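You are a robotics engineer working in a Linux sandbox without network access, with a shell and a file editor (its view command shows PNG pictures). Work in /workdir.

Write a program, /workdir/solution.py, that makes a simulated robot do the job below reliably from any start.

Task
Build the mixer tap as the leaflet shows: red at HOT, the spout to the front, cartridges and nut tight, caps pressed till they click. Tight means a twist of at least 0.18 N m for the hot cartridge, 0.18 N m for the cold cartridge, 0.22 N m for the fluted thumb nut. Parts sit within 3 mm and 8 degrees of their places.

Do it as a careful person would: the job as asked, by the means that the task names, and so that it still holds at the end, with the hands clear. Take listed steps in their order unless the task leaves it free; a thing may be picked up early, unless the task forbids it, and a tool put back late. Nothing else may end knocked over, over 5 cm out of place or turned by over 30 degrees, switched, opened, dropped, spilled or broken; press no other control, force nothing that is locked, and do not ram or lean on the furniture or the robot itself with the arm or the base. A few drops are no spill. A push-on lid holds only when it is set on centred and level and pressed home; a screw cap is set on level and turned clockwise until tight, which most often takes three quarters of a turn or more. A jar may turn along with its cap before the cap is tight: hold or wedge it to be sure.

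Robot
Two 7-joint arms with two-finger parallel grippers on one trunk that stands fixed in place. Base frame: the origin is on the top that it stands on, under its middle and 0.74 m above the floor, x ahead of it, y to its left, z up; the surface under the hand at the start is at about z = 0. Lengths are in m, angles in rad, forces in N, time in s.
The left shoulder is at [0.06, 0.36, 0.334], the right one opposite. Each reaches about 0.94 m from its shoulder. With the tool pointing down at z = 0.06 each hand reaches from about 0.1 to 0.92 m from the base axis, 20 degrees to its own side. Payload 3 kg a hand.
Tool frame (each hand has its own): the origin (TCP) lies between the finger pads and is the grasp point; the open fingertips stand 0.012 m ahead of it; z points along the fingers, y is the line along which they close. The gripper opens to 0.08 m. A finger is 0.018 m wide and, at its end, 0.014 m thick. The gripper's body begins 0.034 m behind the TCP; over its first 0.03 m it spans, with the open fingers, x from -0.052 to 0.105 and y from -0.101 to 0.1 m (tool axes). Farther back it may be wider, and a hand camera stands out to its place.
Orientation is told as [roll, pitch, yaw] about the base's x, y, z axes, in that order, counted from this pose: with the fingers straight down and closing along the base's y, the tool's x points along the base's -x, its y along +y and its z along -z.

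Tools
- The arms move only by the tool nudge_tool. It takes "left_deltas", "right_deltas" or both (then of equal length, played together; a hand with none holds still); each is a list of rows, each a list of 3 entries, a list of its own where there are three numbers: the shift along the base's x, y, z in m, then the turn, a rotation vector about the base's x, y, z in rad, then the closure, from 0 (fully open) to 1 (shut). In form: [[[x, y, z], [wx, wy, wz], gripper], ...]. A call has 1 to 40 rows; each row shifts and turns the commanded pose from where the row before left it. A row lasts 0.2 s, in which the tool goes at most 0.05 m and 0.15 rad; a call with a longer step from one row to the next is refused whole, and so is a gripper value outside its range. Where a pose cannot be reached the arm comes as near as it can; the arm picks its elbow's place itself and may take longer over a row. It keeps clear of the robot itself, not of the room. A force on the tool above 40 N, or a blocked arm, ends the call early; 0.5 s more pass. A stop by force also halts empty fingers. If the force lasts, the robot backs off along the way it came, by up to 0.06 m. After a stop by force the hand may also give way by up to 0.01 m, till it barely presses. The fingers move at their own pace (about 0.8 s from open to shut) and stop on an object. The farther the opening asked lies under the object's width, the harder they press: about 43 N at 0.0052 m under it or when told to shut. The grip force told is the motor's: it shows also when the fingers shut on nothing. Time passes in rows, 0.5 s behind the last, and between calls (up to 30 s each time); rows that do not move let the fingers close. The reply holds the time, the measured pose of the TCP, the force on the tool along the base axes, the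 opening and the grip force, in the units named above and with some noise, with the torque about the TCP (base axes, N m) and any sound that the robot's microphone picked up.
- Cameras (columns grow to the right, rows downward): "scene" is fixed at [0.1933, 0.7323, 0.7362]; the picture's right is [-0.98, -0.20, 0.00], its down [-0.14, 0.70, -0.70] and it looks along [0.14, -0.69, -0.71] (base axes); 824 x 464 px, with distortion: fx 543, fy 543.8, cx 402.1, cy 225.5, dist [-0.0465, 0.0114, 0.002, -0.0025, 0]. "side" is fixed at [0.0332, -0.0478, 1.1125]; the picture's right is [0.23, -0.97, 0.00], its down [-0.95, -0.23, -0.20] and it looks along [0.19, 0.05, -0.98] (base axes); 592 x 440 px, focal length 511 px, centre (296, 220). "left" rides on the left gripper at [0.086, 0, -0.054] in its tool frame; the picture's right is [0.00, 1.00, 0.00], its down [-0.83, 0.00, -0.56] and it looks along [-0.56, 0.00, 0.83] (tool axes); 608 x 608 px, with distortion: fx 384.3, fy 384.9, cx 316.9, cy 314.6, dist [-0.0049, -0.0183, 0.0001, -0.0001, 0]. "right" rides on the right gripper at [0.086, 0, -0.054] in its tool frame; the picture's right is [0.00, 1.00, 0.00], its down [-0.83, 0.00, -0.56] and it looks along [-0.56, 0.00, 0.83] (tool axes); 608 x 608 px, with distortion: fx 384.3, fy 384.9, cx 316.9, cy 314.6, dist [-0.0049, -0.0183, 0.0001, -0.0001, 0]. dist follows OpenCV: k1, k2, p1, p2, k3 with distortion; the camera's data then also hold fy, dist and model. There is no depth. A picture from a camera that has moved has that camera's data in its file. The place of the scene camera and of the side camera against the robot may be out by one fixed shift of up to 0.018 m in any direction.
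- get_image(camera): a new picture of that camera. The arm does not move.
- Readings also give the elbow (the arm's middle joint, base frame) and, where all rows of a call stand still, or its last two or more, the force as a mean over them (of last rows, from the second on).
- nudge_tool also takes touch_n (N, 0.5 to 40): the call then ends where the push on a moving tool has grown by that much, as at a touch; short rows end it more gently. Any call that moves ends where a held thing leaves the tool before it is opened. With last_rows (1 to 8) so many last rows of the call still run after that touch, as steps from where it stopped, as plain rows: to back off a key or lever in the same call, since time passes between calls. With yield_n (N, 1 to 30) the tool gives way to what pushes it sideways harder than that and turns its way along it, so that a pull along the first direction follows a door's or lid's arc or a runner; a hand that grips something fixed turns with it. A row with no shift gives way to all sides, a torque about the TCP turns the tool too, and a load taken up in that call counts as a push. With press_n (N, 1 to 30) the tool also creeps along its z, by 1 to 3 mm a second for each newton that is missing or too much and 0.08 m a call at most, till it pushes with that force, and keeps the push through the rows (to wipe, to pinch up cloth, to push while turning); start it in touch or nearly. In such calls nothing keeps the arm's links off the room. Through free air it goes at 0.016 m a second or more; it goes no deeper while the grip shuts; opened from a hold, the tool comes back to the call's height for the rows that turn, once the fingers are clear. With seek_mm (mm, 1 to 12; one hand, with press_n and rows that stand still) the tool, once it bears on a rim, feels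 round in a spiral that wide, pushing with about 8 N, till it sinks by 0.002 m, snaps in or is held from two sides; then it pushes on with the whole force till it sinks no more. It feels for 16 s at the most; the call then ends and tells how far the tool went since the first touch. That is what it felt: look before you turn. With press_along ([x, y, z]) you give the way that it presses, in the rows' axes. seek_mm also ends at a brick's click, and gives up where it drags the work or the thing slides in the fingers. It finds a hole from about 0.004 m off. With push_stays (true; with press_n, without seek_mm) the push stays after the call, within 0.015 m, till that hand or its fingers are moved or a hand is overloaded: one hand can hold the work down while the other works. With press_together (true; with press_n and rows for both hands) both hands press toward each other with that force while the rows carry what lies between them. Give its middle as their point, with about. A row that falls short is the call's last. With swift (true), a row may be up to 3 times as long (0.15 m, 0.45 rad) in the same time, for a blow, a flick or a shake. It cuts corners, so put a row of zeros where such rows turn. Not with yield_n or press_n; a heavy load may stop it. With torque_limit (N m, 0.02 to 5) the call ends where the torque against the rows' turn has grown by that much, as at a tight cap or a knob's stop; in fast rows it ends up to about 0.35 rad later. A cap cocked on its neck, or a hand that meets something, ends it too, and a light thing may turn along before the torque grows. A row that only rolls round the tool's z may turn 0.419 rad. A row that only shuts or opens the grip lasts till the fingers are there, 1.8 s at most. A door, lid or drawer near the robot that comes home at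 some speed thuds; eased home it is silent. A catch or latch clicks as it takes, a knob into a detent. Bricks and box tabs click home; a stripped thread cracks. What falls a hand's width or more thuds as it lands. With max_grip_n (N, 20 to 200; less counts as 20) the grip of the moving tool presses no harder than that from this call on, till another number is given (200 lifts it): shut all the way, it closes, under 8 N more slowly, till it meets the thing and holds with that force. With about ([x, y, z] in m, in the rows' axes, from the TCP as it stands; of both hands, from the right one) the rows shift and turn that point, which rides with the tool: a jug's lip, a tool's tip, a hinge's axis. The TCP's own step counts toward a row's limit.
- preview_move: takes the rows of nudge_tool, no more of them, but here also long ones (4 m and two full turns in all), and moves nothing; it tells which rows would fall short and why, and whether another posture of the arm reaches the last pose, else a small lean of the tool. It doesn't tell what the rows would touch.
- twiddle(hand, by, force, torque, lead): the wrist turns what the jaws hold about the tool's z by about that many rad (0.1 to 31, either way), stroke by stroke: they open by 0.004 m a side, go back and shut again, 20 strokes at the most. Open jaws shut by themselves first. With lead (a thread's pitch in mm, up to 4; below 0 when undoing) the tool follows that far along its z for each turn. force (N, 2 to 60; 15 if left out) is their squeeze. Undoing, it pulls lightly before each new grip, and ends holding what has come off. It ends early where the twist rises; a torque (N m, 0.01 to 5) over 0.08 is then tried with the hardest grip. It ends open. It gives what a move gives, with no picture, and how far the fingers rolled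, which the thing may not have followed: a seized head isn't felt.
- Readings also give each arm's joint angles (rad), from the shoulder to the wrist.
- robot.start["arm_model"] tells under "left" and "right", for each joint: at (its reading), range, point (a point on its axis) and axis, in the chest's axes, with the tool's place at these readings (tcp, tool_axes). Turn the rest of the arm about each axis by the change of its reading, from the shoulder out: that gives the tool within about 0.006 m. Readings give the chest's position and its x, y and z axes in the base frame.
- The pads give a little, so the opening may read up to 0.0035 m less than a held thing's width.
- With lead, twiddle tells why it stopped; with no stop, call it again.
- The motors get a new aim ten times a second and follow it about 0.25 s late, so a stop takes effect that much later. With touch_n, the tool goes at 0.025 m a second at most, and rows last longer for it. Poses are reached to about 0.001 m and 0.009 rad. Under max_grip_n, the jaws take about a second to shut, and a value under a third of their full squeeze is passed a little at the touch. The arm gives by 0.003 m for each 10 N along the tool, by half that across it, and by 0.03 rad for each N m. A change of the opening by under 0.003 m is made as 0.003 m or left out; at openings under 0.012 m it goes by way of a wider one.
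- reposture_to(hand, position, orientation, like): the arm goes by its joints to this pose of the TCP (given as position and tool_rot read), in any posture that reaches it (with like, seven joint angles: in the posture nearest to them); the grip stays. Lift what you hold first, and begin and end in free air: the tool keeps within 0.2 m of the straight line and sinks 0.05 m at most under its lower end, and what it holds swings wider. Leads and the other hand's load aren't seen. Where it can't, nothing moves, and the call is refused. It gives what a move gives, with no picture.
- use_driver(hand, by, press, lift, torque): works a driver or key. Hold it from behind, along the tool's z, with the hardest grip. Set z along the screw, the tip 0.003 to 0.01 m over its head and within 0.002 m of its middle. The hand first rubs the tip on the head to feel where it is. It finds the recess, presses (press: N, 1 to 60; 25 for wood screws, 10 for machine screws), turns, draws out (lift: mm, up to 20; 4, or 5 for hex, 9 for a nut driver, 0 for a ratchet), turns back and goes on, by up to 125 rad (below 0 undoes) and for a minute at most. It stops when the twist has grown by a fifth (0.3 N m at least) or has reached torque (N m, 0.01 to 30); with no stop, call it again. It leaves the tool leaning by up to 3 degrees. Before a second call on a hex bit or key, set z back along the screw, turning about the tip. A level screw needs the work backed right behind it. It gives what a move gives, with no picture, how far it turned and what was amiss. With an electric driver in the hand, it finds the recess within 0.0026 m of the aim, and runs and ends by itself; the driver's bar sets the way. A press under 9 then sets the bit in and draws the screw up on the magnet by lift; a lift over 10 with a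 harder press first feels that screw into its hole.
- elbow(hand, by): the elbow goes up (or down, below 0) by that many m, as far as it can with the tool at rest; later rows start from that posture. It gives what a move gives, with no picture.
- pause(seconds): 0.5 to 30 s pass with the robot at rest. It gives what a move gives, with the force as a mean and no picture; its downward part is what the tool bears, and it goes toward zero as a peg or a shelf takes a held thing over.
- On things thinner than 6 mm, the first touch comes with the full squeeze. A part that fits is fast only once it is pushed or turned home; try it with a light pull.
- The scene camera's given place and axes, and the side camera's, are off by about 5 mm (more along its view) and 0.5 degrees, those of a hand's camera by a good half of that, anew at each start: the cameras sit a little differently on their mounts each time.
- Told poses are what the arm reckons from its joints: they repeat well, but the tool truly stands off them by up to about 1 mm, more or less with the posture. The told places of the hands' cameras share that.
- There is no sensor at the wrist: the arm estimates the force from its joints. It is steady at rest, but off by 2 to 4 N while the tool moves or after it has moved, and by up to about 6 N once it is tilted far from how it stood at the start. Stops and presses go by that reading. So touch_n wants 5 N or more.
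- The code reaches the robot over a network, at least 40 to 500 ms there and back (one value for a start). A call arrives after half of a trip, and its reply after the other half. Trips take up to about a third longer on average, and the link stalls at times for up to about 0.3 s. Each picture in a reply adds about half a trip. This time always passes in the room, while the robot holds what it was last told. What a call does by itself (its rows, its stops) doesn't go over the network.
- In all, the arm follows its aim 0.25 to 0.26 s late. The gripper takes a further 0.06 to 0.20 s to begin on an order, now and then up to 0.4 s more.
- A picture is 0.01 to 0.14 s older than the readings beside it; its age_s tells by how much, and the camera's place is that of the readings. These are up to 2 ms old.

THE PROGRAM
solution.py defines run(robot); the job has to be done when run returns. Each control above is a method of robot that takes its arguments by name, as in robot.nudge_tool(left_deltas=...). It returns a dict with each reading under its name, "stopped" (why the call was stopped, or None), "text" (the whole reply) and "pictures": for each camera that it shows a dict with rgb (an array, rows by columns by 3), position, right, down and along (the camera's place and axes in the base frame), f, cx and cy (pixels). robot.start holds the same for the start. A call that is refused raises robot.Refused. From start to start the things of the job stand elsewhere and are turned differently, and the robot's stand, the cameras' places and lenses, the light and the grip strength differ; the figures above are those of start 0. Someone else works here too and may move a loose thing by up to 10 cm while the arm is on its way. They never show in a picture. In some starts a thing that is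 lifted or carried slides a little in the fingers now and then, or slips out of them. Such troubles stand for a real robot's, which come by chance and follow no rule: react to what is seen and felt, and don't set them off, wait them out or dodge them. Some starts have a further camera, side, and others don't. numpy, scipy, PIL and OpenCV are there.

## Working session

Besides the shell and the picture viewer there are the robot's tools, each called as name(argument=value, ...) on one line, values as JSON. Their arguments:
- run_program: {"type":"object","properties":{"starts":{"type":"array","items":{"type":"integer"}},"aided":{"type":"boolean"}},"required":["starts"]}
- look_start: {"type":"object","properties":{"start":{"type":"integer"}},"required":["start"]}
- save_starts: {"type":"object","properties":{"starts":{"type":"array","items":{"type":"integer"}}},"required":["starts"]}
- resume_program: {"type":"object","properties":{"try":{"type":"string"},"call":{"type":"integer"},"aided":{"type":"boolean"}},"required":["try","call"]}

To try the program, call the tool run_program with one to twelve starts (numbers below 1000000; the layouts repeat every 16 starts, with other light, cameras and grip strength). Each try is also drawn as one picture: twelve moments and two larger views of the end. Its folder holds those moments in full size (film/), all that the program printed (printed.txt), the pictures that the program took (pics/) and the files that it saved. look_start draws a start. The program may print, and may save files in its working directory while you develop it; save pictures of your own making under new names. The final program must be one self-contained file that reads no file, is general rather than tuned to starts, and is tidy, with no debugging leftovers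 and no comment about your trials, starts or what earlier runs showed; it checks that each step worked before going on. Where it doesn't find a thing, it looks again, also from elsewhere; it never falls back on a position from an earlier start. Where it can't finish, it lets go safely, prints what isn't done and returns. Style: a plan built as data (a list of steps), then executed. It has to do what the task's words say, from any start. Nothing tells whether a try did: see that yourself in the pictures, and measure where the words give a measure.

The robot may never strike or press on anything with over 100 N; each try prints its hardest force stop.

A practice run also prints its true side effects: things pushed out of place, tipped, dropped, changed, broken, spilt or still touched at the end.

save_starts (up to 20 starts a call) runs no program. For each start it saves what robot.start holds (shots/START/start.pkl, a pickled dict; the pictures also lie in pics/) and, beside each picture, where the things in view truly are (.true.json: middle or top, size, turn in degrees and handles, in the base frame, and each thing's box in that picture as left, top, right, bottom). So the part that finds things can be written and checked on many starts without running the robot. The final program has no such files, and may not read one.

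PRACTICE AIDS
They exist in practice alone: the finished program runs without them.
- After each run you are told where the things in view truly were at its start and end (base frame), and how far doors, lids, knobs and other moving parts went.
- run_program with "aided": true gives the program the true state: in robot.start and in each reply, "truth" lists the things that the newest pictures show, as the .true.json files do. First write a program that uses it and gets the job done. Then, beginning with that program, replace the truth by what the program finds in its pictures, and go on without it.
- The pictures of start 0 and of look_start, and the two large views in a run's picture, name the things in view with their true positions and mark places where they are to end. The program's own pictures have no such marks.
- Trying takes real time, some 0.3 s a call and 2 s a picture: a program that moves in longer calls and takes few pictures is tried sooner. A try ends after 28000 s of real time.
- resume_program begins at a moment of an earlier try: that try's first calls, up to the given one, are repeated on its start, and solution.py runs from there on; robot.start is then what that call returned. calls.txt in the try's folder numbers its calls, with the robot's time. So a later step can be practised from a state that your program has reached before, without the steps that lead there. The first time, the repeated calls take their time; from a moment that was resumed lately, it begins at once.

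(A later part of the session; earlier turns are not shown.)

run_program(starts=[151,160,161,162,163,164,165,166,167,168,169,170])

```text
start 151: the program ran to its end; ended at 1375 s after 561 calls; force stops 0; side effects: none; picture: runs/074_start151/film.png
truly, at the start (base frame, m): wide flange middle [0.604, 0.268, 0.005], turned -113.0 degrees; seal ring middle [0.332, 0.317, 0.027], turned -101.0 degrees; bell shroud middle [0.474, 0.06, 0.022], turned 34.0 degrees; spindle bush middle [0.281, 0.388, 0.006], turned 38.0 degrees; cross handle middle [0.472, 0.183, 0.007], turned 170.0 degrees; slip ring middle [0.31, 0.211, 0.027], turned -101.0 degrees; seal ring middle [0.334, -0.294, 0.027], turned -83.0 degrees; bell shroud middle [0.459, -0.181, 0.022], turned 135.0 degrees; spindle bush middle [0.213, -0.186, 0.006], turned 87.0 degrees; cross handle middle [0.44, -0.296, 0.007], turned -113.0 degrees; slip ring middle [0.347, -0.401, 0.027], turned -83.0 degrees; swivel spout middle [0.281, -0.001, 0.023], turned -4.0 degrees; hot cartridge middle [0.321, 0.264, 0.034], turned -101.0 degrees; index cap middle [0.41, 0.291, 0.006], turned -101.0 degrees; cold cartridge middle [0.34, -0.348, 0.034], turned -83.0 degrees; index cap middle [0.534, -0.369, 0.006], turned -113.0 degrees
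truly, at the end (base frame, m): wide flange middle [0.37, -0.108, 0.029], turned 166.0 degrees; seal ring middle [0.37, 0.048, 0.049], turned -103.0 degrees; bell shroud middle [0.37, 0.048, 0.056], turned 14.0 degrees; spindle bush middle [0.369, -0.108, 0.083], turned -23.0 degrees; cross handle middle [0.371, 0.047, 0.084], turned -90.0 degrees; slip ring middle [0.37, -0.031, 0.043], turned -104.0 degrees; wide flange middle [0.369, 0.048, 0.029], turned 82.0 degrees; seal ring middle [0.37, -0.108, 0.049], turned -61.0 degrees; bell shroud middle [0.37, -0.108, 0.056], turned 136.0 degrees; spindle bush middle [0.37, 0.048, 0.083], turned 65.0 degrees; cross handle middle [0.37, -0.108, 0.084], turned -88.0 degrees; slip ring middle [0.371, -0.03, 0.079], turned -47.0 degrees; swivel spout middle [0.32, -0.03, 0.068], turned -91.0 degrees; hot cartridge middle [0.37, 0.048, 0.069], turned -118.0 degrees; index cap middle [0.37, 0.048, 0.098], turned -124.0 degrees; cold cartridge middle [0.37, -0.108, 0.069], turned -57.0 degrees
While trying to set the flange on the hot seat: the jaws did not close on the flange as they should.
The tap is built.

start 160: the program ran to its end; ended at 1282 s after 543 calls; force stops 0; side effects: none; picture: runs/074_start160/film.png
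truly, at the start (base frame, m): wide flange middle [0.416, 0.374, 0.005], turned -162.0 degrees; seal ring middle [0.239, 0.346, 0.027], turned -62.0 degrees; bell shroud middle [0.419, 0.202, 0.022], turned -146.0 degrees; spindle bush middle [0.091, 0.0, 0.006], turned 59.0 degrees; cross handle middle [0.122, 0.138, 0.007], turned 32.0 degrees; slip ring middle [0.289, 0.251, 0.027], turned -62.0 degrees; wide flange middle [0.325, -0.433, 0.005], turned 21.0 degrees; seal ring middle [0.17, -0.241, 0.027], turned -76.0 degrees; bell shroud middle [0.27, -0.125, 0.022], turned -177.0 degrees; spindle bush middle [0.291, -0.217, 0.006], turned -59.0 degrees; cross handle middle [0.456, 0.099, 0.007], turned -169.0 degrees; slip ring middle [0.196, -0.346, 0.027], turned -76.0 degrees; swivel spout middle [0.258, 0.068, 0.023], turned -168.0 degrees; hot cartridge middle [0.264, 0.299, 0.034], turned -62.0 degrees; index cap middle [0.46, 0.308, 0.006], turned -88.0 degrees; cold cartridge middle [0.183, -0.293, 0.034], turned -76.0 degrees
truly, at the end (base frame, m): wide flange middle [0.369, 0.048, 0.029], turned 143.0 degrees; bell shroud middle [0.369, 0.048, 0.056], turned 173.0 degrees; spindle bush middle [0.37, -0.108, 0.083], turned -18.0 degrees; cross handle middle [0.37, 0.047, 0.084], turned 2.0 degrees; slip ring middle [0.37, -0.031, 0.043], turned -41.0 degrees; wide flange middle [0.369, -0.108, 0.029], turned 82.0 degrees; seal ring middle [0.37, -0.108, 0.049], turned -121.0 degrees; bell shroud middle [0.369, -0.108, 0.056], turned -158.0 degrees; spindle bush middle [0.37, 0.048, 0.083], turned 2.0 degrees; cross handle middle [0.37, -0.109, 0.084], turned 89.0 degrees; slip ring middle [0.37, -0.03, 0.079], turned -66.0 degrees; swivel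 spout middle [0.32, -0.031, 0.068], turned -90.0 degrees; index cap middle [0.37, 0.048, 0.098], turned -12.0 degrees; cold cartridge middle [0.37, -0.108, 0.069], turned -137.0 degrees; index cap middle [0.37, -0.108, 0.098], turned -114.0 degrees; fluted thumb nut middle [0.37, -0.03, 0.092], turned -78.0 degrees
The tap is built.

start 161: the program ran to its end; ended at 1351 s after 545 calls; force stops 0; side effects: none; picture: runs/074_start161/film.png
truly, at the start (base frame, m): wide flange middle [0.416, 0.026, 0.005], turned -61.0 degrees; seal ring middle [0.185, 0.449, 0.027], turned -78.0 degrees; bell shroud middle [0.293, 0.319, 0.022], turned 133.0 degrees; spindle bush middle [0.386, 0.534, 0.006], turned -176.0 degrees; cross handle middle [0.475, 0.321, 0.007], turned -102.0 degrees; slip ring middle [0.206, 0.343, 0.027], turned -78.0 degrees; wide flange middle [0.207, 0.019, 0.005], turned 70.0 degrees; seal ring middle [0.124, -0.1, 0.027], turned -109.0 degrees; bell shroud middle [0.442, -0.232, 0.022], turned -176.0 degrees; spindle bush middle [0.495, -0.135, 0.006], turned 115.0 degrees; cross handle middle [0.294, -0.14, 0.007], turned -155.0 degrees; slip ring middle [0.089, -0.203, 0.027], turned -109.0 degrees; swivel spout middle [0.148, 0.17, 0.023], turned -173.0 degrees; hot cartridge middle [0.196, 0.396, 0.034], turned -78.0 degrees; index cap middle [0.283, 0.41, 0.006], turned -97.0 degrees; cold cartridge middle [0.106, -0.152, 0.034], turned -109.0 degrees
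truly, at the end (base frame, m): wide flange middle [0.319, 0.148, 0.029], turned -21.0 degrees; seal ring middle [0.32, -0.008, 0.049], turned 180.0 degrees; bell shroud middle [0.319, 0.148, 0.056], turned 173.0 degrees; spindle bush middle [0.32, -0.008, 0.083], turned 145.0 degrees; cross handle middle [0.319, 0.147, 0.084], turned -90.0 degrees; slip ring middle [0.32, 0.069, 0.043], turned -74.0 degrees; wide flange middle [0.319, -0.008, 0.029], turned 6.0 degrees; seal ring middle [0.32, 0.148, 0.049], turned -120.0 degrees; bell shroud middle [0.32, -0.007, 0.056], turned -177.0 degrees; spindle bush middle [0.319, 0.148, 0.083], turned 154.0 degrees; cross handle middle [0.32, -0.008, 0.084], turned 179.0 degrees; slip ring middle [0.32, 0.07, 0.079], turned 174.0 degrees; swivel spout middle [0.27, 0.069, 0.068], turned -89.0 degrees; hot cartridge middle [0.32, 0.148, 0.069], turned -116.0 degrees; index cap middle [0.32, 0.148, 0.098], turned -157.0 degrees; cold cartridge middle [0.32, -0.008, 0.069], turned -117.0 degrees
While trying to set the flange on the cold seat: the flange slipped out of the right hand.
The tap is built.

start 162: the program ran to its end; ended at 1632 s after 656 calls; force stops 0; side effects: none; picture: runs/074_start162/film.png
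truly, at the start (base frame, m): wide flange middle [0.484, 0.1, 0.005], turned 91.0 degrees; seal ring middle [0.148, 0.223, 0.027], turned -76.0 degrees; bell shroud middle [0.382, 0.192, 0.022], turned -78.0 degrees; spindle bush middle [0.433, 0.367, 0.006], turned -112.0 degrees; cross handle middle [0.321, 0.318, 0.007], turned 42.0 degrees; slip ring middle [0.174, 0.118, 0.027], turned -76.0 degrees; wide flange middle [0.039, -0.156, 0.005], turned -95.0 degrees; seal ring middle [0.359, -0.318, 0.027], turned -100.0 degrees; bell shroud middle [0.514, 0.021, 0.022], turned 45.0 degrees; spindle bush middle [0.26, -0.383, 0.006], turned -67.0 degrees; cross handle middle [0.421, -0.235, 0.007], turned -103.0 degrees; slip ring middle [0.341, -0.424, 0.027], turned -100.0 degrees; swivel spout middle [0.266, -0.036, 0.023], turned 8.0 degrees; hot cartridge middle [0.161, 0.171, 0.034], turned -76.0 degrees; index cap middle [0.309, 0.175, 0.006], turned -96.0 degrees; cold cartridge middle [0.35, -0.371, 0.034], turned -100.0 degrees
truly, at the end (base frame, m): wide flange middle [0.369, 0.048, 0.029], turned 90.0 degrees; seal ring middle [0.37, -0.108, 0.049], turned -60.0 degrees; bell shroud middle [0.369, 0.048, 0.056], turned -98.0 degrees; spindle bush middle [0.37, 0.048, 0.083], turned -152.0 degrees; cross handle middle [0.37, 0.049, 0.084], turned 1.0 degrees; slip ring middle [0.37, -0.03, 0.043], turned -82.0 degrees; wide flange middle [0.37, -0.108, 0.029], turned -108.0 degrees; seal ring middle [0.37, 0.048, 0.049], turned -81.0 degrees; bell shroud middle [0.369, -0.109, 0.056], turned 25.0 degrees; spindle bush middle [0.37, -0.108, 0.083], turned -47.0 degrees; cross handle middle [0.37, -0.108, 0.084], turned -90.0 degrees; slip ring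 middle [0.37, -0.031, 0.079], turned -46.0 degrees; swivel spout middle [0.32, -0.03, 0.068], turned -91.0 degrees; hot cartridge middle [0.37, 0.048, 0.069], turned -80.0 degrees; index cap middle [0.37, 0.048, 0.098], turned -97.0 degrees; cold cartridge middle [0.37, -0.108, 0.069], turned -80.0 degrees
While trying to set the flange on the cold seat: the left arm finds no clear way.
While trying to set the flange on the cold seat: the left arm finds no clear way.
While trying to set the seal on the hot seat: the right arm cannot reach down there.
While trying to set the seal on the hot seat: the right arm cannot reach down there.
While trying to set the seal on the hot seat: the right arm cannot reach down there.
While trying to set the seal on the hot seat: the right arm cannot reach down there.
While trying to set the seal on the hot seat: the right arm cannot reach down there.
While trying to set the seal on the hot seat: the left arm cannot reach down there.
While trying to set the seal on the hot seat: the left arm cannot reach down there.
While trying to set the seal on the cold seat: the right arm cannot reach down there.
While trying to set the seal on the cold seat: the right arm cannot reach down there.
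While trying to set the seal on the cold seat: the right arm cannot reach down there.
While trying to set the seal on the cold seat: the right arm cannot reach down there.
While trying to set the seal on the cold seat: the right arm cannot reach down there.
While trying to set the seal on the cold seat: the left arm cannot reach down there.
While trying to set the seal on the cold seat: the left arm cannot reach down there.
While trying to set the seal on the cold seat: the hot cartridge slipped out of the left hand.
While trying to set the hot cartridge on the hot seat: the hot cartridge slipped out of the left hand.
The tap is built.

start 163: the program ran to its end; ended at 1427 s after 521 calls; force stops 1, the hardest at 40 N; side effects: none; picture: runs/074_start163/film.png
truly, at the start (base frame, m): wide flange middle [0.185, 0.187, 0.005], turned 76.0 degrees; seal ring middle [0.313, 0.402, 0.027], turned -110.0 degrees; bell shroud middle [0.388, 0.514, 0.022], turned -179.0 degrees; spindle bush middle [0.476, 0.382, 0.006], turned -124.0 degrees; cross handle middle [0.071, 0.174, 0.007], turned -68.0 degrees; slip ring middle [0.276, 0.301, 0.027], turned -110.0 degrees; wide flange middle [0.496, -0.331, 0.005], turned -117.0 degrees; seal ring middle [0.144, -0.079, 0.027], turned -106.0 degrees; bell shroud middle [0.487, -0.15, 0.022], turned -134.0 degrees; spindle bush middle [0.17, 0.012, 0.006], turned 124.0 degrees; cross handle middle [0.241, -0.387, 0.007], turned 109.0 degrees; slip ring middle [0.114, -0.183, 0.027], turned -106.0 degrees; swivel spout middle [0.273, 0.155, 0.023], turned -10.0 degrees; hot cartridge middle [0.294, 0.352, 0.034], turned -110.0 degrees; index cap middle [0.537, 0.289, 0.006], turned -66.0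 degrees; cold cartridge middle [0.129, -0.131, 0.034], turned -106.0 degrees
truly, at the end (base frame, m): wide flange middle [0.37, 0.148, 0.029], turned 136.0 degrees; bell shroud middle [0.37, -0.008, 0.056], turned 121.0 degrees; cross handle middle [0.37, 0.148, 0.084], turned -91.0 degrees; slip ring middle [0.37, 0.069, 0.043], turned -62.0 degrees; wide flange middle [0.369, -0.008, 0.029], turned -75.0 degrees; seal ring middle [0.37, -0.008, 0.049], turned -81.0 degrees; bell shroud middle [0.369, 0.149, 0.056], turned -115.0 degrees; spindle bush middle [0.37, 0.148, 0.083], turned 162.0 degrees; cross handle middle [0.37, -0.007, 0.084], turned -179.0 degrees; slip ring middle [0.371, 0.07, 0.079], turned -145.0 degrees; swivel spout middle [0.32, 0.069, 0.068], turned -89.0 degrees; hot cartridge middle [0.37, 0.148, 0.069], turned 3.0 degrees; index cap middle [0.37, 0.148, 0.098], turned -84.0 degrees; cold cartridge middle [0.37, -0.008, 0.069], turned -137.0 degrees; index cap middle [0.37, -0.008, 0.098], turned -95.0 degrees; fluted thumb nut middle [0.37, 0.07, 0.092], turned -143.0 degrees
The tap is built.

start 164: the program ran to its end; ended at 1206 s after 531 calls; force stops 0; side effects: none; picture: runs/074_start164/film.png
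truly, at the start (base frame, m): wide flange middle [0.468, 0.189, 0.005], turned -57.0 degrees; seal ring middle [0.296, 0.247, 0.027], turned -111.0 degrees; bell shroud middle [0.546, 0.327, 0.022], turned -167.0 degrees; spindle bush middle [0.377, 0.143, 0.006], turned 14.0 degrees; cross handle middle [0.106, 0.161, 0.007], turned 90.0 degrees; slip ring middle [0.258, 0.146, 0.027], turned -111.0 degrees; wide flange middle [0.527, -0.059, 0.005], turned 75.0 degrees; seal ring middle [0.284, -0.31, 0.027], turned -107.0 degrees; bell shroud middle [0.127, -0.237, 0.022], turned 49.0 degrees; spindle bush middle [0.411, -0.342, 0.006], turned 165.0 degrees; cross handle middle [0.427, -0.235, 0.007], turned 5.0 degrees; slip ring middle [0.252, -0.413, 0.027], turned -107.0 degrees; swivel spout middle [0.205, -0.076, 0.023], turned -102.0 degrees; hot cartridge middle [0.277, 0.197, 0.034], turned -111.0 degrees; index cap middle [0.377, 0.302, 0.006], turned -60.0 degrees; cold cartridge middle [0.268, -0.361, 0.034], turned -107.0 degrees
truly, at the end (base frame, m): wide flange middle [0.369, 0.048, 0.029], turned -57.0 degrees; seal ring middle [0.37, 0.048, 0.049], turned -162.0 degrees; bell shroud middle [0.369, 0.048, 0.056], turned 153.0 degrees; cross handle middle [0.37, 0.049, 0.084], turned 90.0 degrees; slip ring middle [0.37, -0.03, 0.043], turned 177.0 degrees; wide flange middle [0.369, -0.108, 0.029], turned 15.0 degrees; seal ring middle [0.37, -0.108, 0.049], turned -79.0 degrees; bell shroud middle [0.369, -0.108, 0.056], turned -12.0 degrees; cross handle middle [0.37, -0.108, 0.084], turned 0.0 degrees; slip ring middle [0.371, -0.03, 0.079], turned -47.0 degrees; swivel spout middle [0.32, -0.03, 0.068], turned -91.0 degrees; hot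 cartridge middle [0.37, 0.048, 0.069], turned -157.0 degrees; index cap middle [0.37, 0.048, 0.098], turned 0.0 degrees; cold cartridge middle [0.37, -0.108, 0.069], turned -116.0 degrees; index cap middle [0.37, -0.108, 0.098], turned 112.0 degrees; fluted thumb nut middle [0.37, -0.03, 0.092], turned -88.0 degrees
While trying to set the bell on the hot seat: the bell is not where it was.
The tap is built.

start 165: the program ran to its end; ended at 1305 s after 571 calls; force stops 1, the hardest at 40 N; side effects: none; picture: runs/074_start165/film.png
truly, at the start (base frame, m): wide flange middle [0.171, 0.204, 0.005], turned 156.0 degrees; seal ring middle [0.177, 0.513, 0.027], turned -80.0 degrees; bell shroud middle [0.61, 0.438, 0.022], turned -27.0 degrees; spindle bush middle [0.184, 0.317, 0.006], turned 105.0 degrees; cross handle middle [0.186, 0.625, 0.007], turned 39.0 degrees; slip ring middle [0.197, 0.407, 0.027], turned -80.0 degrees; wide flange middle [0.517, 0.111, 0.005], turned 136.0 degrees; seal ring middle [0.241, -0.081, 0.027], turned -93.0 degrees; bell shroud middle [0.368, -0.206, 0.022], turned 93.0 degrees; spindle bush middle [0.351, -0.11, 0.006], turned -149.0 degrees; cross handle middle [0.11, -0.024, 0.007], turned -108.0 degrees; slip ring middle [0.235, -0.189, 0.027], turned -93.0 degrees; swivel spout middle [0.261, 0.273, 0.023], turned -161.0 degrees; hot cartridge middle [0.187, 0.46, 0.034], turned -80.0 degrees; index cap middle [0.464, 0.431, 0.006], turned 58.0 degrees; cold cartridge middle [0.238, -0.135, 0.034], turned -93.0 degrees
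truly, at the end (base frame, m): wide flange middle [0.37, 0.092, 0.029], turned -164.0 degrees; seal ring middle [0.37, 0.248, 0.049], turned -99.0 degrees; bell shroud middle [0.369, 0.247, 0.056], turned -68.0 degrees; spindle bush middle [0.37, 0.092, 0.083], turned 65.0 degrees; cross handle middle [0.37, 0.092, 0.084], turned -89.0 degrees; slip ring middle [0.37, 0.169, 0.043], turned -102.0 degrees; wide flange middle [0.37, 0.247, 0.029], turned 156.0 degrees; seal ring middle [0.37, 0.092, 0.049], turned -60.0 degrees; bell shroud middle [0.369, 0.092, 0.056], turned 95.0 degrees; spindle bush middle [0.37, 0.248, 0.083], turned -149.0 degrees; cross handle middle [0.37, 0.249, 0.084], turned -90.0 degrees; slip ring middle [0.371, 0.17, 0.079], turned -47.0 degrees; swivel spout middle [0.32, 0.17, 0.068], turned -91.0 degrees; hot cartridge middle [0.37, 0.248, 0.069], turned -115.0 degrees; index cap middle [0.37, 0.248, 0.098], turned 18.0 degrees; cold cartridge middle [0.37, 0.092, 0.069], turned -57.0 degrees
While trying to press the part on the hot seat home: the handle does not go home.
The tap is built.

start 166: the program ran to its end; ended at 1312 s after 552 calls; force stops 0; side effects: none; picture: runs/074_start166/film.png
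truly, at the start (base frame, m): wide flange middle [0.089, -0.06, 0.005], turned 22.0 degrees; seal ring middle [0.262, 0.041, 0.027], turned -58.0 degrees; bell shroud middle [0.35, 0.212, 0.022], turned 37.0 degrees; spindle bush middle [0.396, 0.033, 0.006], turned 159.0 degrees; cross handle middle [0.154, 0.128, 0.007], turned -114.0 degrees; slip ring middle [0.319, -0.051, 0.027], turned -58.0 degrees; wide flange middle [0.509, -0.31, 0.005], turned 3.0 degrees; seal ring middle [0.145, -0.471, 0.027], turned -60.0 degrees; bell shroud middle [0.538, -0.496, 0.022], turned -91.0 degrees; spindle bush middle [0.295, -0.251, 0.006], turned 46.0 degrees; cross handle middle [0.494, -0.103, 0.007], turned -5.0 degrees; slip ring middle [0.199, -0.565, 0.027], turned -60.0 degrees; swivel spout middle [0.212, -0.244, 0.023], turned -23.0 degrees; hot cartridge middle [0.29, -0.005, 0.034], turned -58.0 degrees; index cap middle [0.275, 0.11, 0.006], turned 27.0 degrees; cold cartridge middle [0.172, -0.518, 0.034], turned -60.0 degrees
truly, at the end (base frame, m): wide flange middle [0.369, -0.308, 0.029], turned 21.0 degrees; seal ring middle [0.37, -0.152, 0.049], turned -82.0 degrees; bell shroud middle [0.369, -0.151, 0.056], turned 17.0 degrees; spindle bush middle [0.37, -0.307, 0.083], turned 119.0 degrees; cross handle middle [0.369, -0.307, 0.084], turned 0.0 degrees; slip ring middle [0.37, -0.23, 0.043], turned -63.0 degrees; wide flange middle [0.37, -0.153, 0.029], turned 63.0 degrees; seal ring middle [0.37, -0.308, 0.049], turned -17.0 degrees; bell shroud middle [0.37, -0.307, 0.056], turned -51.0 degrees; spindle bush middle [0.37, -0.152, 0.083], turned 59.0 degrees; cross handle middle [0.37, -0.153, 0.084], turned -1.0 degrees; slip ring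 middle [0.371, -0.23, 0.079], turned 14.0 degrees; swivel spout middle [0.32, -0.229, 0.068], turned -91.0 degrees; hot cartridge middle [0.37, -0.152, 0.069], turned -37.0 degrees; index cap middle [0.37, -0.152, 0.098], turned 27.0 degrees; cold cartridge middle [0.37, -0.308, 0.069], turned 162.0 degrees
While trying to set the flange on the hot seat: the flange is not where it was.
The tap is built.

start 167: the program ran to its end; ended at 1234 s after 516 calls; force stops 1, the hardest at 40 N; side effects: none; picture: runs/074_start167/film.png
truly, at the start (base frame, m): wide flange middle [0.604, 0.269, 0.005], turned -113.0 degrees; seal ring middle [0.332, 0.317, 0.027], turned -101.0 degrees; bell shroud middle [0.474, 0.06, 0.022], turned 34.0 degrees; spindle bush middle [0.281, 0.388, 0.006], turned 38.0 degrees; cross handle middle [0.472, 0.183, 0.007], turned 170.0 degrees; slip ring middle [0.31, 0.211, 0.027], turned -101.0 degrees; wide flange middle [0.152, -0.026, 0.005], turned 122.0 degrees; seal ring middle [0.334, -0.294, 0.027], turned -83.0 degrees; bell shroud middle [0.459, -0.181, 0.022], turned 135.0 degrees; spindle bush middle [0.213, -0.186, 0.006], turned 87.0 degrees; cross handle middle [0.44, -0.296, 0.007], turned -113.0 degrees; slip ring middle [0.347, -0.401, 0.027], turned -83.0 degrees; swivel spout middle [0.281, -0.001, 0.023], turned -4.0 degrees; hot cartridge middle [0.321, 0.264, 0.034], turned -101.0 degrees; index cap middle [0.41, 0.291, 0.006], turned -101.0 degrees; cold cartridge middle [0.341, -0.348, 0.034], turned -83.0 degrees
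truly, at the end (base frame, m): wide flange middle [0.37, -0.108, 0.029], turned -174.0 degrees; seal ring middle [0.37, 0.048, 0.049], turned -120.0 degrees; bell shroud middle [0.37, 0.048, 0.056], turned 74.0 degrees; spindle bush middle [0.37, -0.108, 0.083], turned -22.0 degrees; cross handle middle [0.371, 0.048, 0.084], turned -180.0 degrees; slip ring middle [0.37, -0.03, 0.043], turned -140.0 degrees; wide flange middle [0.369, 0.048, 0.029], turned 122.0 degrees; seal ring middle [0.37, -0.108, 0.049], turned -80.0 degrees; bell shroud middle [0.37, -0.108, 0.056], turned 115.0 degrees; spindle bush middle [0.37, 0.048, 0.083], turned 126.0 degrees; cross handle middle [0.37, -0.109, 0.084], turned -90.0 degrees; slip ring middle [0.37, -0.03, 0.079], turned -24.0 degrees; swivel spout middle [0.32, -0.031, 0.068], turned -89.0 degrees; hot cartridge middle [0.37, 0.048, 0.069], turned -116.0 degrees; index cap middle [0.37, 0.048, 0.098], turned -142.0 degrees; cold cartridge middle [0.37, -0.108, 0.069], turned -56.0 degrees
The tap is built.

start 168: the program ran to its end; ended at 1467 s after 571 calls; force stops 0; side effects: none; picture: runs/074_start168/film.png
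truly, at the start (base frame, m): wide flange middle [0.49, 0.123, 0.005], turned -44.0 degrees; seal ring middle [0.191, 0.401, 0.027], turned -67.0 degrees; bell shroud middle [0.621, 0.4, 0.022], turned -36.0 degrees; spindle bush middle [0.375, 0.293, 0.006], turned -75.0 degrees; cross handle middle [0.217, 0.554, 0.007], turned -147.0 degrees; slip ring middle [0.234, 0.302, 0.027], turned -67.0 degrees; wide flange middle [0.482, 0.297, 0.005], turned 15.0 degrees; seal ring middle [0.167, -0.007, 0.027], turned -100.0 degrees; bell shroud middle [0.227, -0.288, 0.022], turned -129.0 degrees; spindle bush middle [0.382, -0.079, 0.006], turned 17.0 degrees; cross handle middle [0.495, -0.152, 0.007], turned -100.0 degrees; slip ring middle [0.148, -0.114, 0.027], turned -100.0 degrees; swivel spout middle [0.244, 0.172, 0.023], turned -7.0 degrees; hot cartridge middle [0.212, 0.352, 0.034], turned -67.0 degrees; index cap middle [0.477, 0.397, 0.006], turned 52.0 degrees; cold cartridge middle [0.158, -0.06, 0.034], turned -100.0 degrees
truly, at the end (base frame, m): wide flange middle [0.37, 0.198, 0.029], turned -45.0 degrees; seal ring middle [0.37, 0.198, 0.049], turned -101.0 degrees; bell shroud middle [0.37, 0.197, 0.056], turned -53.0 degrees; spindle bush middle [0.37, 0.198, 0.083], turned -97.0 degrees; cross handle middle [0.37, 0.042, 0.084], turned 89.0 degrees; slip ring middle [0.37, 0.119, 0.043], turned -49.0 degrees; wide flange middle [0.369, 0.042, 0.029], turned 14.0 degrees; seal ring middle [0.37, 0.042, 0.049], turned -101.0 degrees; bell shroud middle [0.37, 0.042, 0.056], turned -151.0 degrees; spindle bush middle [0.37, 0.042, 0.083], turned 34.0 degrees; cross handle middle [0.37, 0.199, 0.084], turned -90.0 degrees; slip ring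 middle [0.37, 0.119, 0.079], turned -127.0 degrees; swivel spout middle [0.32, 0.119, 0.068], turned -90.0 degrees; hot cartridge middle [0.37, 0.198, 0.069], turned -56.0 degrees; index cap middle [0.37, 0.198, 0.098], turned 37.0 degrees; cold cartridge middle [0.37, 0.042, 0.069], turned -103.0 degrees
While trying to set the bell on the hot seat: the bell slipped out of the left hand.
The tap is built.

start 169: the program ran to its end; ended at 1223 s after 550 calls; force stops 0; side effects: none; picture: runs/074_start169/film.png
truly, at the start (base frame, m): wide flange middle [0.38, 0.299, 0.005], turned 111.0 degrees; seal ring middle [0.252, 0.405, 0.027], turned -70.0 degrees; bell shroud middle [0.493, 0.202, 0.022], turned 119.0 degrees; spindle bush middle [0.478, 0.461, 0.006], turned -91.0 degrees; cross handle middle [0.053, 0.215, 0.007], turned -93.0 degrees; slip ring middle [0.289, 0.304, 0.027], turned -70.0 degrees; wide flange middle [0.158, 0.122, 0.005], turned -34.0 degrees; seal ring middle [0.277, -0.206, 0.027], turned -123.0 degrees; bell shroud middle [0.515, -0.243, 0.022], turned 115.0 degrees; spindle bush middle [0.469, -0.18, 0.006], turned 151.0 degrees; cross handle middle [0.489, -0.032, 0.007], turned -111.0 degrees; slip ring middle [0.218, -0.297, 0.027], turned -123.0 degrees; swivel spout middle [0.257, 0.152, 0.023], turned -7.0 degrees; hot cartridge middle [0.271, 0.355, 0.034], turned -70.0 degrees; index cap middle [0.445, 0.304, 0.006], turned -52.0 degrees; cold cartridge middle [0.248, -0.251, 0.034], turned -123.0 degrees
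truly, at the end (base frame, m): wide flange middle [0.37, 0.148, 0.029], turned 71.0 degrees; seal ring middle [0.369, 0.148, 0.049], turned -143.0 degrees; bell shroud middle [0.37, 0.148, 0.056], turned 120.0 degrees; spindle bush middle [0.37, 0.148, 0.084], turned -166.0 degrees; cross handle middle [0.369, -0.009, 0.084], turned -89.0 degrees; slip ring middle [0.37, 0.07, 0.043], turned -122.0 degrees; wide flange middle [0.37, -0.009, 0.029], turned -34.0 degrees; seal ring middle [0.37, -0.008, 0.049], turned -100.0 degrees; bell shroud middle [0.37, -0.008, 0.056], turned 161.0 degrees; spindle bush middle [0.37, -0.008, 0.083], turned -179.0 degrees; cross handle middle [0.37, 0.148, 0.084], turned -90.0 degrees; slip ring middle [0.371, 0.07, 0.079], turned -146.0 degrees; swivel spout middle [0.32, 0.069, 0.068], turned -90.0 degrees; hot cartridge middle [0.37, 0.148, 0.069], turned -56.0 degrees; index cap middle [0.37, 0.148, 0.098], turned -66.0 degrees; cold cartridge middle [0.37, -0.008, 0.069], turned -97.0 degrees
While trying to set the bell on the cold seat: the bell slipped out of the left hand.
The tap is built.

start 170: the program ran to its end; ended at 1397 s after 632 calls; force stops 0; side effects: none; picture: runs/074_start170/film.png
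truly, at the start (base frame, m): wide flange middle [0.229, 0.339, 0.005], turned 174.0 degrees; seal ring middle [0.317, 0.31, 0.027], turned -74.0 degrees; bell shroud middle [0.23, 0.2, 0.022], turned 17.0 degrees; spindle bush middle [0.219, -0.057, 0.006], turned 94.0 degrees; cross handle middle [0.152, 0.062, 0.007], turned -163.0 degrees; slip ring middle [0.347, 0.206, 0.027], turned -74.0 degrees; wide flange middle [0.226, -0.486, 0.005], turned -173.0 degrees; seal ring middle [0.244, -0.258, 0.027], turned -97.0 degrees; bell shroud middle [0.168, -0.169, 0.022], turned -162.0 degrees; spindle bush middle [0.455, -0.385, 0.006], turned 38.0 degrees; cross handle middle [0.45, -0.198, 0.007], turned 111.0 degrees; slip ring middle [0.232, -0.365, 0.027], turned -97.0 degrees; swivel spout middle [0.24, 0.067, 0.023], turned -1.0 degrees; hot cartridge middle [0.332, 0.258, 0.034], turned -74.0 degrees; index cap middle [0.409, 0.228, 0.006], turned -35.0 degrees; cold cartridge middle [0.238, -0.311, 0.034], turned -97.0 degrees
truly, at the end (base frame, m): wide flange middle [0.37, 0.049, 0.029], turned -123.0 degrees; seal ring middle [0.37, 0.048, 0.049], turned -99.0 degrees; bell shroud middle [0.369, 0.048, 0.056], turned -3.0 degrees; spindle bush middle [0.37, 0.049, 0.083], turned 115.0 degrees; cross handle middle [0.371, 0.048, 0.084], turned -89.0 degrees; slip ring middle [0.369, -0.03, 0.043], turned -140.0 degrees; wide flange middle [0.37, -0.108, 0.029], turned -132.0 degrees; seal ring middle [0.37, -0.108, 0.049], turned 109.0 degrees; bell shroud middle [0.37, -0.107, 0.056], turned 138.0 degrees; spindle bush middle [0.37, -0.108, 0.083], turned 63.0 degrees; cross handle middle [0.37, -0.108, 0.084], turned 90.0 degrees; slip ring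 middle [0.37, -0.03, 0.079], turned -96.0 degrees; swivel spout middle [0.32, -0.031, 0.068], turned -90.0 degrees; hot cartridge middle [0.37, 0.048, 0.069], turned -96.0 degrees; index cap middle [0.37, 0.048, 0.098], turned -54.0 degrees; cold cartridge middle [0.37, -0.108, 0.069], turned -117.0 degrees
While trying to set the flange on the cold seat: the flange slipped out of the right hand.
While trying to set the spout on the middle seat: the spout slipped out of the right hand.
While trying to set the slip ring on the middle seat: the slip ring slipped out of the right hand.
The tap is built.
```

View /workdir/runs/074_start162/film.png

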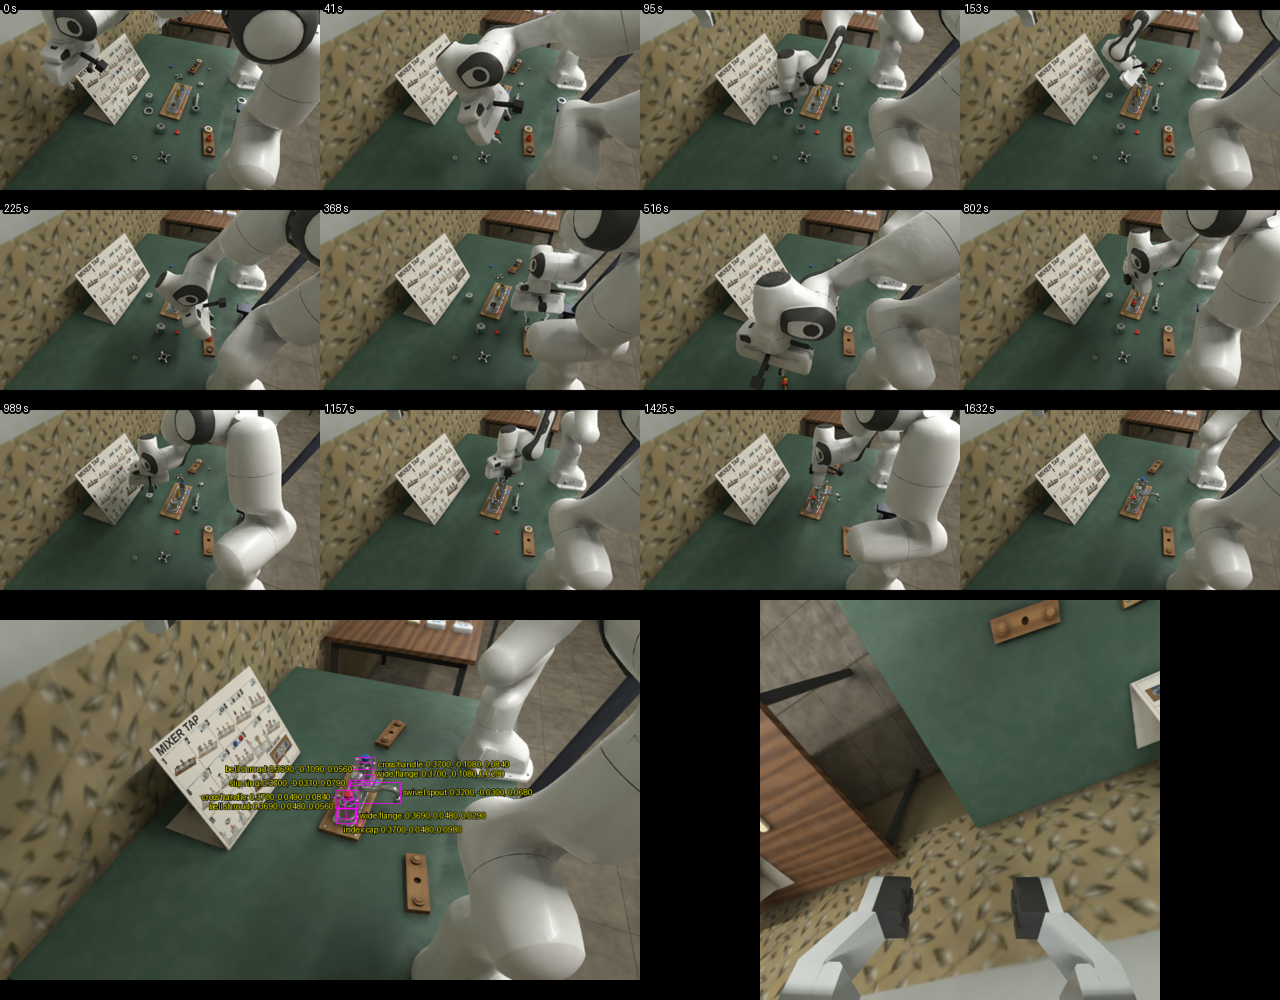

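```bash
cd /workdir && ls runs/074_start162 && sed -n 55,175p runs/074_start162/calls.txt | cut -c1-170
```

```text
calls.txt
film
film.png
pics
printed.txt
solution.py
55 104.7 s nudge_tool
56 108.9 s nudge_tool
57 110.4 s nudge_tool
58 111.8 s nudge_tool
59 112.7 s nudge_tool
60 113.9 s nudge_tool
61 121.5 s reposture_to
62 123.4 s nudge_tool
63 132.4 s nudge_tool
64 136.0 s reposture_to
65 136.2 s preview_move
66 140.6 s nudge_tool
67 140.8 s get_image
68 142.1 s nudge_tool
69 144.4 s nudge_tool
70 146.3 s nudge_tool
71 146.9 s preview_move
72 153.2 s nudge_tool
73 155.6 s nudge_tool
74 157.1 s nudge_tool
75 164.2 s nudge_tool
76 165.4 s nudge_tool
77 166.7 s nudge_tool
78 167.7 s nudge_tool
79 168.8 s nudge_tool
80 173.2 s nudge_tool
81 175.6 s reposture_to
82 175.9 s preview_move
83 180.9 s nudge_tool
84 182.7 s reposture_to
85 182.9 s preview_move
86 189.5 s reposture_to
87 192.1 s reposture_to
88 192.3 s preview_move
89 201.6 s reposture_to
90 201.8 s preview_move
91 210.5 s reposture_to
92 210.7 s preview_move
93 216.7 s reposture_to
94 218.0 s nudge_tool
95 221.1 s reposture_to
96 221.4 s preview_move
97 224.9 s reposture_to
98 225.2 s preview_move
99 230.3 s nudge_tool
100 235.7 s reposture_to
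101 235.9 s preview_move
102 239.4 s nudge_tool
103 239.6 s get_image
104 240.9 s nudge_tool
105 243.3 s nudge_tool
106 245.3 s nudge_tool
107 246.0 s preview_move
108 254.3 s nudge_tool
109 256.5 s nudge_tool
110 257.7 s nudge_tool
111 258.8 s nudge_tool
112 259.8 s nudge_tool
113 260.9 s nudge_tool
114 262.1 s nudge_tool
115 269.2 s reposture_to
116 269.4 s preview_move
117 271.0 s nudge_tool
118 273.3 s nudge_tool
119 275.1 s nudge_tool
120 276.2 s nudge_tool
121 277.6 s nudge_tool
122 278.5 s nudge_tool
123 279.7 s nudge_tool
124 281.2 s nudge_tool
125 288.5 s reposture_to
126 288.8 s preview_move
127 290.3 s nudge_tool
128 292.7 s nudge_tool
129 294.6 s nudge_tool
130 295.8 s nudge_tool
131 297.1 s nudge_tool
132 297.4 s get_image
133 298.4 s nudge_tool
134 299.6 s nudge_tool
135 307.1 s reposture_to
136 308.5 s nudge_tool
137 312.3 s reposture_to
138 312.6 s preview_move
139 316.9 s nudge_tool
140 318.6 s reposture_to
141 318.9 s preview_move
142 328.7 s reposture_to
143 328.9 s preview_move
144 337.4 s reposture_to
145 337.7 s preview_move
146 341.1 s reposture_to
147 341.4 s preview_move
148 347.5 s reposture_to
149 348.6 s nudge_tool
150 351.7 s reposture_to
151 351.9 s preview_move
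152 355.2 s reposture_to
153 355.4 s preview_move
154 365.7 s nudge_tool
155 367.9 s reposture_to
156 368.2 s preview_move
157 371.7 s nudge_tool
158 371.9 s get_image
159 373.1 s nudge_tool
160 376.0 s nudge_tool
161 377.9 s nudge_tool
162 378.7 s preview_move
163 384.9 s nudge_tool
164 386.8 s nudge_tool
165 389.0 s reposture_to
166 389.3 s get_image
167 392.7 s reposture_to
168 393.0 s get_image
169 398.7 s reposture_to
170 398.9 s get_image
171 405.6 s reposture_to
172 405.8 s get_image
173 407.8 s reposture_to
174 408.1 s get_image
175 411.0 s reposture_to
```

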